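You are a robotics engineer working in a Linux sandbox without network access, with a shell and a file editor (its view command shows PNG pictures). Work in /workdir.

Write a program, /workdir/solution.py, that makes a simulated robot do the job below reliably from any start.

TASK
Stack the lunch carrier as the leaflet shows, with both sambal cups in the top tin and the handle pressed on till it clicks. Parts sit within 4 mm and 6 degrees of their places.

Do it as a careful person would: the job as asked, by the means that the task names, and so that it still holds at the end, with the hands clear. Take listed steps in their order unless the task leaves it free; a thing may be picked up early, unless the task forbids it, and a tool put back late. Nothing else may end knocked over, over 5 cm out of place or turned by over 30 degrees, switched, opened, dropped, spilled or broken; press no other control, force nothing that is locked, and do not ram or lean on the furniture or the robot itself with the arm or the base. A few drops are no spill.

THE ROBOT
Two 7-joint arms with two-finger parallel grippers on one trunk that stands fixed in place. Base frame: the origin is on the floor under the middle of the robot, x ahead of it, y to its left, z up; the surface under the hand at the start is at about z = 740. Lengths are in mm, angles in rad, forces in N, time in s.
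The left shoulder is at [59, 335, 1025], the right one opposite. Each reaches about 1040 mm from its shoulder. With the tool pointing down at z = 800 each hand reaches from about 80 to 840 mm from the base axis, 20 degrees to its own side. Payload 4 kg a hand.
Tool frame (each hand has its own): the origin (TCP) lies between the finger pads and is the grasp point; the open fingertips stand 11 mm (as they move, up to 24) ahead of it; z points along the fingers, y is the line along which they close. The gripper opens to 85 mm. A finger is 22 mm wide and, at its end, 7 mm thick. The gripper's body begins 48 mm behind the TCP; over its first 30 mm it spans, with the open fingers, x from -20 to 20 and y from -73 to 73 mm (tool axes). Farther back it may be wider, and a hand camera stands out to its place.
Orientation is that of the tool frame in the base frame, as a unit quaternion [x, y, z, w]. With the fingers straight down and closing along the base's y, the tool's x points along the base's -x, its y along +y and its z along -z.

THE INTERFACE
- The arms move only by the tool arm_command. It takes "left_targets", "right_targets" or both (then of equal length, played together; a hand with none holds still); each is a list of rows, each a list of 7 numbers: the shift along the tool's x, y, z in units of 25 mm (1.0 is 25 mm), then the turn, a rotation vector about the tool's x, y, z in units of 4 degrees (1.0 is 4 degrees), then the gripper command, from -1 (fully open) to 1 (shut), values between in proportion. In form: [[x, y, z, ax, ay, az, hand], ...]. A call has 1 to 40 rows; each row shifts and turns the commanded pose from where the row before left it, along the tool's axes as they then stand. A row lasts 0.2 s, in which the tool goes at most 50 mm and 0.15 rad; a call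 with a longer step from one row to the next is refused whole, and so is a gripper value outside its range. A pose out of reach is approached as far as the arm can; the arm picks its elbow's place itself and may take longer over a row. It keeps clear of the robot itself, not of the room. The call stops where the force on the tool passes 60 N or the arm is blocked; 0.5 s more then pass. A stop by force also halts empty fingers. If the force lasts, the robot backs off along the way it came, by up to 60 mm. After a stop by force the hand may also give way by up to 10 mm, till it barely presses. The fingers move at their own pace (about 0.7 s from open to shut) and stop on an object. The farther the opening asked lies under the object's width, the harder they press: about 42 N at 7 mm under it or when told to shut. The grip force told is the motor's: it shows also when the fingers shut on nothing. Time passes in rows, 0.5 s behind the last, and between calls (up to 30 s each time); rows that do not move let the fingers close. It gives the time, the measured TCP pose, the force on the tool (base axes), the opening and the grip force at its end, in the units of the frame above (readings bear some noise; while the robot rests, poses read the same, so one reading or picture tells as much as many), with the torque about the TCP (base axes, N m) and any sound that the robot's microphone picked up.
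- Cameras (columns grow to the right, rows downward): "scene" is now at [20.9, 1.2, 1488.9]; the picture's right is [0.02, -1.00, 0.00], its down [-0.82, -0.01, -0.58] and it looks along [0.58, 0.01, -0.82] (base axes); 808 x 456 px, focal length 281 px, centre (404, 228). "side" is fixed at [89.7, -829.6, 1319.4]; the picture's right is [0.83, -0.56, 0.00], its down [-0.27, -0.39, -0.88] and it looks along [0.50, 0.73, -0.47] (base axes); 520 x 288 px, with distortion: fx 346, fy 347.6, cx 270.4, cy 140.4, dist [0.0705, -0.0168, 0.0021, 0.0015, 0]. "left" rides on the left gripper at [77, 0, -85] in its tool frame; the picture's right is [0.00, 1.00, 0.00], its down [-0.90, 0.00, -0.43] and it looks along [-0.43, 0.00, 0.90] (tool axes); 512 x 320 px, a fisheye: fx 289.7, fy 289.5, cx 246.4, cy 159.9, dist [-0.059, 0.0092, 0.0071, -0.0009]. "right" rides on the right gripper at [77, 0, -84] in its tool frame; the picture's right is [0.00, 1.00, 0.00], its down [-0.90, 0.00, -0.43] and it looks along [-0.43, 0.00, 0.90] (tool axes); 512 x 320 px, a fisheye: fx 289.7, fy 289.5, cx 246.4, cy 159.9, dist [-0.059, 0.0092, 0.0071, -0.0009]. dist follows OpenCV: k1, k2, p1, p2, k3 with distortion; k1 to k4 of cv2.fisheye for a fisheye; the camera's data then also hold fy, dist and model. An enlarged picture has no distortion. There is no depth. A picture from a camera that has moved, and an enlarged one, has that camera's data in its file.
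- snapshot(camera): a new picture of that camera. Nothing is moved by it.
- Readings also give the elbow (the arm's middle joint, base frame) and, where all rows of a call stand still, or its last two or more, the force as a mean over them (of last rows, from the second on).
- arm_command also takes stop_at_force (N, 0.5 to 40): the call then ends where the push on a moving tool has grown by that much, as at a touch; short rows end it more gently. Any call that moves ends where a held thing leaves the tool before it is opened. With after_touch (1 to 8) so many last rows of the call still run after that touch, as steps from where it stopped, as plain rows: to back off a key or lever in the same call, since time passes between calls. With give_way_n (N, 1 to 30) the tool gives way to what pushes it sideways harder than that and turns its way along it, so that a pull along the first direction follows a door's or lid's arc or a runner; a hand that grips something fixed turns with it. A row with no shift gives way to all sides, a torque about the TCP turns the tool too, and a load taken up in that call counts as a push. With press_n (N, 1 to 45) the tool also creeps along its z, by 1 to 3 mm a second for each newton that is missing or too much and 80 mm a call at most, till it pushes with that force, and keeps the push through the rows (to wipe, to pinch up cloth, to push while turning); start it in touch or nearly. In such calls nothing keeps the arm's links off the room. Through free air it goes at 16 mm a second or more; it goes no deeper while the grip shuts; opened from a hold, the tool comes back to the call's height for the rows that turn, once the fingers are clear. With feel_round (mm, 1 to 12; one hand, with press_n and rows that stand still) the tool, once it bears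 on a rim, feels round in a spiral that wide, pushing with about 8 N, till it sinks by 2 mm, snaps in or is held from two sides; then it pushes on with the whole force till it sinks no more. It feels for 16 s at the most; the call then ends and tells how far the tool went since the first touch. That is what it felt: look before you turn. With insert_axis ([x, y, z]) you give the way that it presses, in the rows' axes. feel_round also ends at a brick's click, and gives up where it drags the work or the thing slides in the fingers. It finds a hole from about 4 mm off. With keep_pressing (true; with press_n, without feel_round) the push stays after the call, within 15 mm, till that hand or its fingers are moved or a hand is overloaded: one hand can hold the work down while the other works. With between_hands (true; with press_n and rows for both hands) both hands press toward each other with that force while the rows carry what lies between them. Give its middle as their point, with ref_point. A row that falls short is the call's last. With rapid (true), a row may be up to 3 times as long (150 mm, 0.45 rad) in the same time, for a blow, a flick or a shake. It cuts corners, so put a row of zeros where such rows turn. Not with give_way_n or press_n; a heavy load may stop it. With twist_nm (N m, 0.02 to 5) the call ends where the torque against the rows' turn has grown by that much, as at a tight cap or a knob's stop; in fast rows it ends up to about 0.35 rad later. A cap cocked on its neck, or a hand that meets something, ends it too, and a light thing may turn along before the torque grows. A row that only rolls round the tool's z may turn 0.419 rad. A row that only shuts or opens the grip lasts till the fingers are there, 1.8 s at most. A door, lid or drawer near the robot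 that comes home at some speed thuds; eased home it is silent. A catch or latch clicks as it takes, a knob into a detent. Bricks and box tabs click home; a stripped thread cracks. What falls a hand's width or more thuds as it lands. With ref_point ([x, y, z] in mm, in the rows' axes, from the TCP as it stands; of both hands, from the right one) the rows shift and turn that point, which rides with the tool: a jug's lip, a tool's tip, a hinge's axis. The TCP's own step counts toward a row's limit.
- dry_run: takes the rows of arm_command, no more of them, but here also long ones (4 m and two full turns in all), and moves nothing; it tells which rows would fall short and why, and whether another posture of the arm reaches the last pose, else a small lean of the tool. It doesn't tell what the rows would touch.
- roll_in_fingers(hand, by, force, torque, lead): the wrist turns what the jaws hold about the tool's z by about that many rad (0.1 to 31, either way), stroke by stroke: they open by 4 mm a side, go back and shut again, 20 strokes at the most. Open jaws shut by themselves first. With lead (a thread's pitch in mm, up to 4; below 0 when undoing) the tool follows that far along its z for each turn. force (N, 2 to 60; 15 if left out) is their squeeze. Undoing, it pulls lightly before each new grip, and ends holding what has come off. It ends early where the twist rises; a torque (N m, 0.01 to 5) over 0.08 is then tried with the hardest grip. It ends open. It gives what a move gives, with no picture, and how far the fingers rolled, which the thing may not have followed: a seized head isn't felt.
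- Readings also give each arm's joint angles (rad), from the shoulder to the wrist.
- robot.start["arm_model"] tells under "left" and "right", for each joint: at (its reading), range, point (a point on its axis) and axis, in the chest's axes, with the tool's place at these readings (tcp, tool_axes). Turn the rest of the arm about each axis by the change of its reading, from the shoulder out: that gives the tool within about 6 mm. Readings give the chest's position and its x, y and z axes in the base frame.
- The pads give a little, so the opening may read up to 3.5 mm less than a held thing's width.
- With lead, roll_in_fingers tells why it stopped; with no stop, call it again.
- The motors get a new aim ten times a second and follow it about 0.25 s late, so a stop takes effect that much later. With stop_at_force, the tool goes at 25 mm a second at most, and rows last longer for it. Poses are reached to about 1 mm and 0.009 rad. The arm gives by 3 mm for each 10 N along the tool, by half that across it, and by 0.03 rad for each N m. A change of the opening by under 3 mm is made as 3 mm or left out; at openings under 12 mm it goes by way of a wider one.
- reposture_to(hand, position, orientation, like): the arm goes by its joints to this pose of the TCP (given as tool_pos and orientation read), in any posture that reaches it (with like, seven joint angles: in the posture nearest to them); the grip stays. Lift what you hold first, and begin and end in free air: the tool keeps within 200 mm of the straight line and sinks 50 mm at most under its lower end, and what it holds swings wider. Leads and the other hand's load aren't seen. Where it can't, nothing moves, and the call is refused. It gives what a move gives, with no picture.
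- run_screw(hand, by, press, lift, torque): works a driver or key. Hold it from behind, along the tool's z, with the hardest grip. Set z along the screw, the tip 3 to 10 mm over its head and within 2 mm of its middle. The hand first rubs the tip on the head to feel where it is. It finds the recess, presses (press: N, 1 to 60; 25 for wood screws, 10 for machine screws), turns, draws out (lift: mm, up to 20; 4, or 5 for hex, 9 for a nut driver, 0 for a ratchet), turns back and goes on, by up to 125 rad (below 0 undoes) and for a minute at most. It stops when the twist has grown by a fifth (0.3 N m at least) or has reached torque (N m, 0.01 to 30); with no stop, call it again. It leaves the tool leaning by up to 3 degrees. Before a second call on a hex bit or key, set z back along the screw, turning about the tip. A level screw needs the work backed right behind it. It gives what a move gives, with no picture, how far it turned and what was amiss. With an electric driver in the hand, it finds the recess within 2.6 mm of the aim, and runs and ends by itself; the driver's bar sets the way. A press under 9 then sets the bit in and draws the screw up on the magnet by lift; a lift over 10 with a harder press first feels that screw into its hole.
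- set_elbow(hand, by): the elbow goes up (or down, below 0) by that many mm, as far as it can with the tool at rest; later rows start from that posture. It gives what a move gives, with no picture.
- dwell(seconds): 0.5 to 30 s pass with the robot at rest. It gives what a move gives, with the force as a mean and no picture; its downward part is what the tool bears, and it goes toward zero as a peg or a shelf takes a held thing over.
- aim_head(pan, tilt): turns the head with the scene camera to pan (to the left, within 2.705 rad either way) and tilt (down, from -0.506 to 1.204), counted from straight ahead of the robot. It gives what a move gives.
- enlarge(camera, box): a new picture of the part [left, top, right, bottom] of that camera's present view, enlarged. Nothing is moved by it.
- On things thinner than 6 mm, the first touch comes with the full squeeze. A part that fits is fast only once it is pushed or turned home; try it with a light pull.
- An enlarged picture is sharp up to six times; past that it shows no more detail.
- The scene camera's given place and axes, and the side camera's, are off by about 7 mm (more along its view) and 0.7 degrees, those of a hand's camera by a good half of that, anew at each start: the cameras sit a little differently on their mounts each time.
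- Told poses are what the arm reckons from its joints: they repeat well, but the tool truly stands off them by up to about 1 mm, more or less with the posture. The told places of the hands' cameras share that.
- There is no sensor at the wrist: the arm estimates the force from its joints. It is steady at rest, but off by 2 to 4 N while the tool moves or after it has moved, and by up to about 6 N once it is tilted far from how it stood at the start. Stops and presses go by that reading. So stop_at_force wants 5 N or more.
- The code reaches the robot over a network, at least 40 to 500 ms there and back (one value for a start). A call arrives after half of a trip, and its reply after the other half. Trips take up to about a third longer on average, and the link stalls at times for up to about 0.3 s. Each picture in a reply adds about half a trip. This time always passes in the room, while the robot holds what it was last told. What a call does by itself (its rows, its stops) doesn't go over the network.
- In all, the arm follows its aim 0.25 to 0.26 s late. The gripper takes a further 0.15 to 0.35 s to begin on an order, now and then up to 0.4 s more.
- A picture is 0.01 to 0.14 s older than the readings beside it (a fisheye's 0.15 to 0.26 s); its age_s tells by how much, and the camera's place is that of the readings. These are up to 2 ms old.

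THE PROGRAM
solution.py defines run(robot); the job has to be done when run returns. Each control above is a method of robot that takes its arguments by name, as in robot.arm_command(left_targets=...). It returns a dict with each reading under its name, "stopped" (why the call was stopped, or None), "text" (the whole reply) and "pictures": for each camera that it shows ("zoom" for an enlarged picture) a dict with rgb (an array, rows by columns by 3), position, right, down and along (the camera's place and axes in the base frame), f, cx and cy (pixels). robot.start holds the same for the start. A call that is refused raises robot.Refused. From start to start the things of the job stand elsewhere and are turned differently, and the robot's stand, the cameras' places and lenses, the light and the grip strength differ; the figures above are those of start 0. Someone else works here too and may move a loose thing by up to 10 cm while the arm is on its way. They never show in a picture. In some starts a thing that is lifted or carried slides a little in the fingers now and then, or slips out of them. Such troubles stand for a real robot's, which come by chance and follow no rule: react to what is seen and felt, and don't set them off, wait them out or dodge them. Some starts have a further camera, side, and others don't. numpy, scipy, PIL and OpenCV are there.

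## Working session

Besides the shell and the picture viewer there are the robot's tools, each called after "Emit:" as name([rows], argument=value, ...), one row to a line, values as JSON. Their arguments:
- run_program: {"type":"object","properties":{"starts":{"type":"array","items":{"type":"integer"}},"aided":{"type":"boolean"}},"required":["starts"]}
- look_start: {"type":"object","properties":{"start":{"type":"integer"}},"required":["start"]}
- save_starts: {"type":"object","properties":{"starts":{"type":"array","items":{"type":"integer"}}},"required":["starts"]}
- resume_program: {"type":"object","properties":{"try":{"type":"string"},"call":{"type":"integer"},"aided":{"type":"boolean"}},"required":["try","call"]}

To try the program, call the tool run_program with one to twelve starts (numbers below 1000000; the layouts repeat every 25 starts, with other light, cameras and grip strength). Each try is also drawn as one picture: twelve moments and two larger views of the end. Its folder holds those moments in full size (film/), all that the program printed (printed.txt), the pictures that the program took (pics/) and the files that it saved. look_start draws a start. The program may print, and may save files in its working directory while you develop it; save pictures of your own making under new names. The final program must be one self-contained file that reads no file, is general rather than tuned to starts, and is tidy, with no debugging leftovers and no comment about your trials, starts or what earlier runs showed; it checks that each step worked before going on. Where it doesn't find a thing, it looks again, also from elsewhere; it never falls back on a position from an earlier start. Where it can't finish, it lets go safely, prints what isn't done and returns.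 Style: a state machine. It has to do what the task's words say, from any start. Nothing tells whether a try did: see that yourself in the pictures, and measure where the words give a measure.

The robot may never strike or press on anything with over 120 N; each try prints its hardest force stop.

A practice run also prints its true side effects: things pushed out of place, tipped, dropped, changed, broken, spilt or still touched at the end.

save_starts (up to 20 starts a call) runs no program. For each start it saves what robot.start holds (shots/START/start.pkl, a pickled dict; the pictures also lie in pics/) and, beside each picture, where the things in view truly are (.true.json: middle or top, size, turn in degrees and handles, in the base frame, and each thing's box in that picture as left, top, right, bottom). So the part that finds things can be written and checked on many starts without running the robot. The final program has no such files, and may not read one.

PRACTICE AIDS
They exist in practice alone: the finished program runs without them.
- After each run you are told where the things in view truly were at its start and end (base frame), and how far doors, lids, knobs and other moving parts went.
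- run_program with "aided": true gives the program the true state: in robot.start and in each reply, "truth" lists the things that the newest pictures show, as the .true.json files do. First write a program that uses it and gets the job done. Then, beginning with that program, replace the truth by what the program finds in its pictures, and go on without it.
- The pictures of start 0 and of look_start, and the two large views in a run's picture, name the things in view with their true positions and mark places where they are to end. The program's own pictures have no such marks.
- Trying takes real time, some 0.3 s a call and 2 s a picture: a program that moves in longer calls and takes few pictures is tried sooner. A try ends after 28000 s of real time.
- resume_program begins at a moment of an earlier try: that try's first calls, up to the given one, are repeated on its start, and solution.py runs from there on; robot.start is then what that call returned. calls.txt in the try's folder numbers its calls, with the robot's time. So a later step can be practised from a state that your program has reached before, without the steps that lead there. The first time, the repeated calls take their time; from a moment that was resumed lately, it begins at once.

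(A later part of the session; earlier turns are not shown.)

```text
      off [-0.1 -0.8  0.5 -0.1 -0.1  0. ] F [ 5.9 -4.1  3.3] w 15.6
[700s #283] handle release
[705s #285] handle inspect
      fit#286 handle s3 sup 0.84 d [ 0.1 -1.3  0.4  0.4 -0.3 -0.7] err [1.9 0.5 0.4] -0.1
[705s #286] None finish
The lunch carrier is stacked and its handle has clicked.
----------------------------------------------------------------------------------------------------------------------------------------------------------------------------------------------------------------------------------------------------------------------------------------------------------------------------------------------------------------------------------------------------------------------------------------------------------------------------------------------------------------------------------------------------------------------------------------------------------------------------------------------------------------------------------------------------------------------------------------------------------------------------------------------------------------------------------------------------------------------------------------------------------------------------------------------------------------------------------------------------------------------------------------------------------------------------------------------------------------------------------------------------------------------------------------------------------------------------------------------------------------------------------------------------------------------------------------------------------------------------------------------------------------------------------------------------------------------------------------------------------------------------------------------------------------------------------------------------------------------------------------------------------------------------------------------------------------------------------------------------------------------------------------------------------------------------------------------------------------------------------------------------------------------------------------------------------------------------
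t 724 calls 288
green, measure: the carrier is not where it was last seen
The lunch carrier is stacked and its handle has clicked.

start 118: the program ran to its end; ended at 649 s after 294 calls; force stops 0; side effects: none; picture: runs/017_start118/film.png
truly, at the start (base frame, mm): lunch carrier frame middle [390.0, 194.0, 863.0], turned -11.0 degrees; green lunch tin middle [588.0, -247.0, 763.0], turned 169.0 degrees; yellow lunch tin middle [476.0, 420.0, 763.0], turned 83.0 degrees; blue lunch tin middle [393.0, -331.0, 763.0], turned 134.0 degrees; pink lunch tin middle [707.0, 306.0, 763.0], turned -93.0 degrees; cream lunch tin middle [432.0, -69.0, 763.0], turned 90.0 degrees; sambal cup middle [545.0, -373.0, 753.0], turned -180.0 degrees; sambal cup middle [686.0, -485.0, 753.0], turned -175.0 degrees; lunch carrier lid middle [430.0, -524.0, 756.0], turned -168.0 degrees; lunch carrier handle middle [600.0, 107.0, 749.0], turned -116.0 degrees
truly, at the end (base frame, mm): lunch carrier frame middle [388.0, 190.0, 863.0], turned -12.0 degrees; green lunch tin middle [389.0, 189.0, 767.0], turned 168.0 degrees; yellow lunch tin middle [389.0, 189.0, 809.0], turned 168.0 degrees; blue lunch tin middle [389.0, 189.0, 851.0], turned -12.0 degrees; pink lunch tin middle [389.0, 190.0, 893.0], turned 167.0 degrees; cream lunch tin middle [389.0, 189.0, 935.0], turned 167.0 degrees; sambal cup middle [416.0, 184.0, 932.0], turned -147.0 degrees; sambal cup middle [361.0, 196.0, 932.0], turned 173.0 degrees; lunch carrier lid middle [389.0, 188.0, 968.0], turned -60.0 degrees; lunch carrier handle middle [388.0, 190.0, 1003.0], turned 168.0 degrees
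3] handle seat
      off [-0.4 -1.3  2.4  0.   0.1  0.3] F [1.  3.1 3.4] w 15.9
[623s #284] handle press
      heard snap
      off [-0.2 -0.4  0.7  0.3  0.1  0.5] F [ 1.7  2.7 -3.2] w 15.9
[638s #290] handle release
[643s #292] handle inspect
      fit#293 handle s3 sup 0.79 d [ 1.   2.9  0.  -0.3  0.6  1.3] err [0.8 3.  0. ] -0.4
[643s #293] None finish
The lunch carrier is stacked and its handle has clicked.
----------------------------------------------------------------------------------------------------------------------------------------------------------------------------------------------------------------------------------------------------------------------------------------------------------------------------------------------------------------------------------------------------------------------------------------------------------------------------------------------------------------------------------------------------------------------------------------------------------------------------------------------------------------------------------------------------------------------------------------------------------------------------------------------------------------------------------------------------------------------------------------------------------------------------------------------------------------------------------------------------------------------------------------------------------------------------------------------------------------------------------------------------------------------------------------------------------------------------------------------------------------------------------------------------------------------------------------------------------------------------------------------------------------------------------------------------------------------------------------------------------------------------------------------------------------------------------------------------------------------------------------------------------------------------------------------------------------------------------------------------------------------------------------------------------------------------------------------------------------------------------------------------------------------------------------------------------------------------
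t 649 calls 294
arm was stopped in row 6 (left hand): the held thing left the tool; the commanded pose is now the measured one
The lunch carrier is stacked and its handle has clicked.

start 120: the program ran to its end; ended at 685 s after 288 calls; force stops 0; side effects: none; picture: runs/017_start120/film.png
truly, at the start (base frame, mm): lunch carrier frame middle [496.0, 14.0, 863.0], turned -101.0 degrees; green lunch tin middle [597.0, -216.0, 763.0], turned 3.0 degrees; yellow lunch tin middle [427.0, 427.0, 763.0], turned -177.0 degrees; blue lunch tin middle [406.0, -178.0, 763.0], turned 170.0 degrees; pink lunch tin middle [573.0, 217.0, 763.0], turned 60.0 degrees; cream lunch tin middle [400.0, 218.0, 763.0], turned -93.0 degrees; sambal cup middle [807.0, -255.0, 753.0], turned 42.0 degrees; sambal cup middle [654.0, -346.0, 753.0], turned -11.0 degrees; lunch carrier lid middle [403.0, -465.0, 756.0], turned 108.0 degrees; lunch carrier handle middle [644.0, 453.0, 749.0], turned 66.0 degrees; lunch carrier leaflet middle [810.0, 15.0, 873.0], turned -89.0 degrees
truly, at the end (base frame, mm): lunch carrier frame middle [495.0, 14.0, 863.0], turned -101.0 degrees; green lunch tin middle [495.0, 14.0, 767.0], turned 79.0 degrees; yellow lunch tin middle [495.0, 13.0, 809.0], turned -101.0 degrees; blue lunch tin middle [495.0, 13.0, 851.0], turned -101.0 degrees; pink lunch tin middle [495.0, 14.0, 893.0], turned 80.0 degrees; cream lunch tin middle [495.0, 14.0, 935.0], turned 80.0 degrees; sambal cup middle [490.0, -15.0, 932.0], turned -103.0 degrees; sambal cup middle [501.0, 43.0, 932.0], turned 23.0 degrees; lunch carrier lid middle [495.0, 15.0, 968.0], turned 173.0 degrees; lunch carrier handle middle [495.0, 14.0, 1003.0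], turned 80.0 degrees
8  9.  -0.   0.4 -0.1] F [ 3.5 -0.1 -0.7] w 15.7
[654s #278] handle seat
      off [ 0.2 -0.1  0.2  0.   0.5 -0.1] F [ 5.  -1.1  4.3] w 15.7
[657s #279] handle press
      heard snap
      off [ 0.4 -0.3 -0.8  0.1  0.5  0.2] F [ 7.  -1.3  0.5] w 15.7
[666s #283] handle release
[671s #285] handle inspect
      fit#286 handle s3 sup 0.85 d [ 0.2 -0.1 -0.1  0.5  0.1 -1.3] err [ 0.9  1.2 -0.1] -0.4
[671s #286] None finish
The lunch carrier is stacked and its handle has clicked.
--------------------------------------------------------------------------------------------------------------------------------------------------------------------------------------------------------------------------------------------------------------------------------------------------------------------------------------------------------------------------------------------------------------------------------------------------------------------------------------------------------------------------------------------------------------------------------------------------------------------------------------------------------------------------------------------------------------------------------------------------------------------------------------------------------------------------------------------------------------------------------------------------------------------------------------------------------------------------------------------------------------------------------------------------------------------------------------------------------------------------------------------------------------------------------------------------------------------------------------------------------------------------------------------------------------------------------------------------------------------------------------------------------------------------------------------------------------------------------------------------------------------------------------------------------------------------------------------------------------------------------------------------------------------------------------------------------------------------------------------------------------------------------------------------------------------------------------------------------------------------------------------------------------------------------------------------------------------------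--
t 685 calls 288
yellow, look: it is not where it was last seen
The lunch carrier is stacked and its handle has clicked.

start 122: the program ran to its end; ended at 749 s after 293 calls; force stops 0; side effects: none; picture: runs/017_start122/film.png
truly, at the start (base frame, mm): lunch carrier frame middle [595.0, 72.0, 863.0], turned 174.0 degrees; green lunch tin middle [706.0, -111.0, 763.0], turned 103.0 degrees; yellow lunch tin middle [535.0, 464.0, 763.0], turned 30.0 degrees; blue lunch tin middle [522.0, -122.0, 763.0], turned -111.0 degrees; pink lunch tin middle [756.0, 392.0, 763.0], turned -1.0 degrees; cream lunch tin middle [487.0, 281.0, 763.0], turned -86.0 degrees; sambal cup middle [733.0, 146.0, 753.0], turned -90.0 degrees; sambal cup middle [718.0, -277.0, 753.0], turned -53.0 degrees; lunch carrier lid middle [576.0, -332.0, 756.0], turned -121.0 degrees; lunch carrier handle middle [790.0, 573.0, 749.0], turned -108.0 degrees
truly, at the end (base frame, mm): lunch carrier frame middle [595.0, 73.0, 863.0], turned 174.0 degrees; green lunch tin middle [594.0, 72.0, 767.0], turned 174.0 degrees; yellow lunch tin middle [596.0, 72.0, 809.0], turned -6.0 degrees; blue lunch tin middle [596.0, 73.0, 851.0], turned 174.0 degrees; pink lunch tin middle [596.0, 73.0, 893.0], turned -6.0 degrees; cream lunch tin middle [596.0, 73.0, 935.0], turned 174.0 degrees; sambal cup middle [625.0, 69.0, 932.0], turned -95.0 degrees; sambal cup middle [567.0, 76.0, 932.0], turned -58.0 degrees; lunch carrier lid middle [596.0, 73.0, 968.0], turned 115.0 degrees; lunch carrier handle middle [595.0, 73.0, 1003.0], turned -6.0 degrees
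1  0.1] F [1.1 0.1 8.1] w 16.1
[718s #284] handle press
      heard snap
      off [ 0.2 -0.3 -0.1  0.1 -0.2  0. ] F [ 4.  -1.5  5.7] w 16.1
[728s #288] handle release
[734s #290] handle inspect
      fit#291 handle s3 sup 0.91 d [ 0.4 -0.6 -0.2 -0.   0.5 -0.4] err [ 0.5 -0.7 -0.2] -0.3
[734s #291] None finish
The lunch carrier is stacked and its handle has clicked.
----------------------------------------------------------------------------------------------------------------------------------------------------------------------------------------------------------------------------------------------------------------------------------------------------------------------------------------------------------------------------------------------------------------------------------------------------------------------------------------------------------------------------------------------------------------------------------------------------------------------------------------------------------------------------------------------------------------------------------------------------------------------------------------------------------------------------------------------------------------------------------------------------------------------------------------------------------------------------------------------------------------------------------------------------------------------------------------------------------------------------------------------------------------------------------------------------------------------------------------------------------------------------------------------------------------------------------------------------------------------------------------------------------------------------------------------------------------------------------------------------------------------------------------------------------------------------------------------------------------------------------------------------------------------------------------------------------------------------------------------------------------------------------------------------------------------------------------------------------------------------------------------------------------------------------------------------------------------------
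t 748 calls 293
green, look: it is not where it was last seen
arm was stopped in row 5 (left hand): the held thing left the tool; the commanded pose is now the measured one
The lunch carrier is stacked and its handle has clicked.

start 123: the program ran to its end; ended at 727 s after 293 calls; force stops 0; side effects: none; picture: runs/017_start123/film.png
truly, at the start (base frame, mm): lunch carrier frame middle [546.0, 40.0, 863.0], turned -178.0 degrees; green lunch tin middle [564.0, -149.0, 763.0], turned -106.0 degrees; yellow lunch tin middle [419.0, 420.0, 763.0], turned 12.0 degrees; blue lunch tin middle [399.0, -153.0, 763.0], turned 85.0 degrees; pink lunch tin middle [605.0, 196.0, 763.0], turned -170.0 degrees; cream lunch tin middle [377.0, 154.0, 763.0], turned 110.0 degrees; sambal cup middle [741.0, -248.0, 753.0], turned -83.0 degrees; sambal cup middle [550.0, -332.0, 753.0], turned -169.0 degrees; lunch carrier lid middle [402.0, -389.0, 756.0], turned 142.0 degrees; lunch carrier handle middle [646.0, 390.0, 749.0], turned -118.0 degrees; lunch carrier leaflet middle [826.0, 35.0, 873.0], turned -93.0 degrees
truly, at the end (base frame, mm): lunch carrier frame middle [542.0, 42.0, 863.0], turned -176.0 degrees; green lunch tin middle [543.0, 42.0, 767.0], turned -176.0 degrees; yellow lunch tin middle [543.0, 42.0, 809.0], turned 4.0 degrees; blue lunch tin middle [542.0, 41.0, 851.0], turned -176.0 degrees; pink lunch tin middle [543.0, 41.0, 893.0], turned -177.0 degrees; cream lunch tin middle [543.0, 42.0, 935.0], turned -176.0 degrees; sambal cup middle [572.0, 44.0, 932.0], turned -78.0 degrees; sambal cup middle [514.0, 40.0, 932.0], turned -165.0 degrees; lunch carrier lid middle [542.0, 42.0, 968.0], turned -125.0 degrees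; lunch carrier handle middle [542.0, 42.0, 1003.0], turned 3.0 degrees
err [-1.1 -1.8 -0.8] -0.5
      off [-0.2 -0.5 10.2  0.2 -0.1 -0.2] F [ 4.  -3.   2.3] w 16.0
[688s #280] handle seat
      off [-0.5 -0.9  2.4 -0.2 -0.2 -0.1] F [ 3.1 -3.4  1.6] w 16.0
[692s #281] handle press
      heard snap
      off [-0.4 -0.3  0.8  0.2 -0.1  0.1] F [  3.5  -2.8 -10.8] w 16.0
[715s #289] handle release
[720s #291] handle inspect
      fit#292 handle s3 sup 0.82 d [ 1.  -0.8 -0.2  2.1  0.5 -1. ] err [-0.  -1.6 -0.2] 1.2
[720s #292] None finish
The lunch carrier is stacked and its handle has clicked.
--------------------------------------------------------------------------------------------------------------------------------------------------------------------------------------------------------------------------------------------------------------------------------------------------------------------------------------------------------------------------------------------------------------------------------------------------------------------------------------------------------------------------------------------------------------------------------------------------------------------------------------------------------------------------------------------------------------------------------------------------------------------------------------------------------------------------------------------------------------------------------------------------------------------------------------------------------------------------------------------------------------------------------------------------------------------------------------------------------------------------------------------------------------------------------------------------------------------------------------------------------------------------------------------------------------------------------------------------------------------------------------------------------------------------------------------------------------------------------------------------------------------------------------------------------------------------------------------------------------------------------------------------------------------------------------------------------------------------------------------------------------------------------------------------------------------------------------------------------------------------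--------------------------------------------------------------------------------------------------
t 726 calls 293
The lunch carrier is stacked and its handle has clicked.

start 124: the program ran to its end; ended at 632 s after 277 calls; force stops 0; side effects: none; picture: runs/017_start124/film.png
truly, at the start (base frame, mm): lunch carrier frame middle [675.0, -32.0, 863.0], turned 89.0 degrees; green lunch tin middle [660.0, -237.0, 763.0], turned 166.0 degrees; yellow lunch tin middle [446.0, 370.0, 763.0], turned 165.0 degrees; blue lunch tin middle [481.0, -102.0, 763.0], turned 87.0 degrees; pink lunch tin middle [647.0, 137.0, 763.0], turned -12.0 degrees; cream lunch tin middle [465.0, 109.0, 763.0], turned -93.0 degrees; sambal cup middle [481.0, -249.0, 753.0], turned -117.0 degrees; sambal cup middle [604.0, -530.0, 753.0], turned -10.0 degrees; lunch carrier lid middle [474.0, -377.0, 756.0], turned -117.0 degrees; lunch carrier handle middle [584.0, 338.0, 749.0], turned -87.0 degrees
truly, at the end (base frame, mm): lunch carrier frame middle [647.0, -50.0, 863.0], turned 89.0 degrees; green lunch tin middle [646.0, -52.0, 767.0], turned 89.0 degrees; yellow lunch tin middle [647.0, -50.0, 809.0], turned -91.0 degrees; blue lunch tin middle [647.0, -50.0, 851.0], turned 89.0 degrees; pink lunch tin middle [648.0, -52.0, 893.0], turned 89.0 degrees; cream lunch tin middle [647.0, -52.0, 935.0], turned -91.0 degrees; sambal cup middle [649.0, -23.0, 932.0], turned -118.0 degrees; sambal cup middle [647.0, -82.0, 932.0], turned -101.0 degrees; lunch carrier lid middle [647.0, -53.0, 968.0], turned -73.0 degrees; lunch carrier handle middle [647.0, -50.0, 1003.0], turned 89.0 degrees
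-1.6] err [ 1.9  0.6 -0.5] -0.1
      off [ 0.7 -0.1  9.5  0.2 -0.1 -0. ] F [-0.1 -0.5 -1.7] w 15.7
[596s #265] handle seat
      off [ 0.4 -1.4  1.1 -0.1 -0.1  0.1] F [3.2 0.4 1.7] w 15.7
[599s #266] handle press
      heard snap
      off [ 0.8 -1.  -0.  -0.3 -0.   0.2] F [ 5.6 -0.3 -0.4] w 16.0
[615s #272] handle release
[620s #274] handle inspect
      fit#275 handle s3 sup 0.84 d [-0.2 -1.8 -0.1 -0.  -0.3 -1.1] err [ 2.7  0.5 -0.1] 0.2
[620s #275] None finish
The lunch carrier is stacked and its handle has clicked.
--------------------------------------------------------------------------------------------------------------------------------------------------------------------------------------------------------------------------------------------------------------------------------------------------------------------------------------------------------------------------------------------------------------------------------------------------------------------------------------------------------------------------------------------------------------------------------------------------------------------------------------------------------------------------------------------------------------------------------------------------------------------------------------------------------------------------------------------------------------------------------------------------------------------------------------------------------------------------------------------------------------------------------------------------------------------------------------------------------------------------------------------------------------------------------------------------------------------------------------------------------------------------------------------------------------------------------------------------------------------------------------------------------------------------------------------------------------------------------------------------------------------------------------------------------------------------------------------------------------------------------------------------------------------------------------------------------------------------------------------------------------------------------------------------------------------------------------------------------------------------------------------------------------------------------------------------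--------------------------
t 632 calls 277
The lunch carrier is stacked and its handle has clicked.

start 102: the program ran to its end; ended at 638 s after 293 calls; force stops 0; side effects: none; picture: runs/017_start102/film.png
truly, at the start (base frame, mm): lunch carrier frame middle [595.0, 136.0, 863.0], turned 94.0 degrees; green lunch tin middle [481.0, -122.0, 763.0], turned -29.0 degrees; yellow lunch tin middle [405.0, 488.0, 763.0], turned 80.0 degrees; blue lunch tin middle [398.0, 51.0, 763.0], turned 6.0 degrees; pink lunch tin middle [595.0, 346.0, 763.0], turned 29.0 degrees; cream lunch tin middle [382.0, 277.0, 763.0], turned 37.0 degrees; sambal cup middle [600.0, -281.0, 753.0], turned 97.0 degrees; sambal cup middle [615.0, -376.0, 753.0], turned 2.0 degrees; lunch carrier lid middle [361.0, -321.0, 756.0], turned -72.0 degrees; lunch carrier handle middle [553.0, 561.0, 749.0], turned -70.0 degrees; lunch carrier leaflet middle [856.0, 88.0, 873.0], turned -90.0 degrees
truly, at the end (base frame, mm): lunch carrier frame middle [593.0, 135.0, 863.0], turned 94.0 degrees; green lunch tin middle [592.0, 136.0, 767.0], turned -85.0 degrees; yellow lunch tin middle [593.0, 135.0, 809.0], turned 94.0 degrees; blue lunch tin middle [594.0, 135.0, 851.0], turned 95.0 degrees; pink lunch tin middle [593.0, 135.0, 893.0], turned 94.0 degrees; cream lunch tin middle [594.0, 134.0, 935.0], turned -86.0 degrees; sambal cup middle [596.0, 104.0, 932.0], turned 59.0 degrees; sambal cup middle [592.0, 163.0, 932.0], turned 6.0 degrees; lunch carrier lid middle [593.0, 135.0, 968.0], turned -67.0 degrees; lunch carrier handle middle [593.0, 135.0, 1003.0], turned 94.0 degrees
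2 -0.1  0.1 -0.2] F [-0.2 -2.2 -1.7] w 15.6
[603s #280] handle seat
      off [ 0.4 -1.   2.9  0.1  0.4 -0.2] F [ 1.7 -2.6 -0.3] w 15.6
[605s #281] handle press
      heard snap
      off [0.6 0.2 1.3 0.1 0.3 0.3] F [ -0.6  -1.6 -15.9] w 15.6
[626s #289] handle release
[632s #291] handle inspect
      fit#292 handle s3 sup 0.88 d [-0.   0.2  0.2 -0.5  0.3 -0.7] err [1.  0.5 0.2] 0.9
[632s #292] None finish
The lunch carrier is stacked and its handle has clicked.
----------------------------------------------------------------------------------------------------------------------------------------------------------------------------------------------------------------------------------------------------------------------------------------------------------------------------------------------------------------------------------------------------------------------------------------------------------------------------------------------------------------------------------------------------------------------------------------------------------------------------------------------------------------------------------------------------------------------------------------------------------------------------------------------------------------------------------------------------------------------------------------------------------------------------------------------------------------------------------------------------------------------------------------------------------------------------------------------------------------------------------------------------------------------------------------------------------------------------------------------------------------------------------------------------------------------------------------------------------------------------------------------------------------------------------------------------------------------------------------------------------------------------------------------------------------------------------------------------------------------------------------------------------------------------------------------------------------------------------------------------------------------------------------------------------------------------------------------------------------------------------------------------------------------------------------------------------------------------
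t 638 calls 293
cup 1, inspect: it sits 5.9 mm and 2 degrees off its place
The lunch carrier is stacked and its handle has clicked.
```

```bash
cd /workdir && wc -l dev/p*.py dev/final.py solution.py
```

```text
   158 dev/p0_head.py
   542 dev/p1_motion.py
   446 dev/p2_vision.py
   637 dev/p3_job.py
  1783 dev/final.py
  1848 solution.py
  5414 total
```

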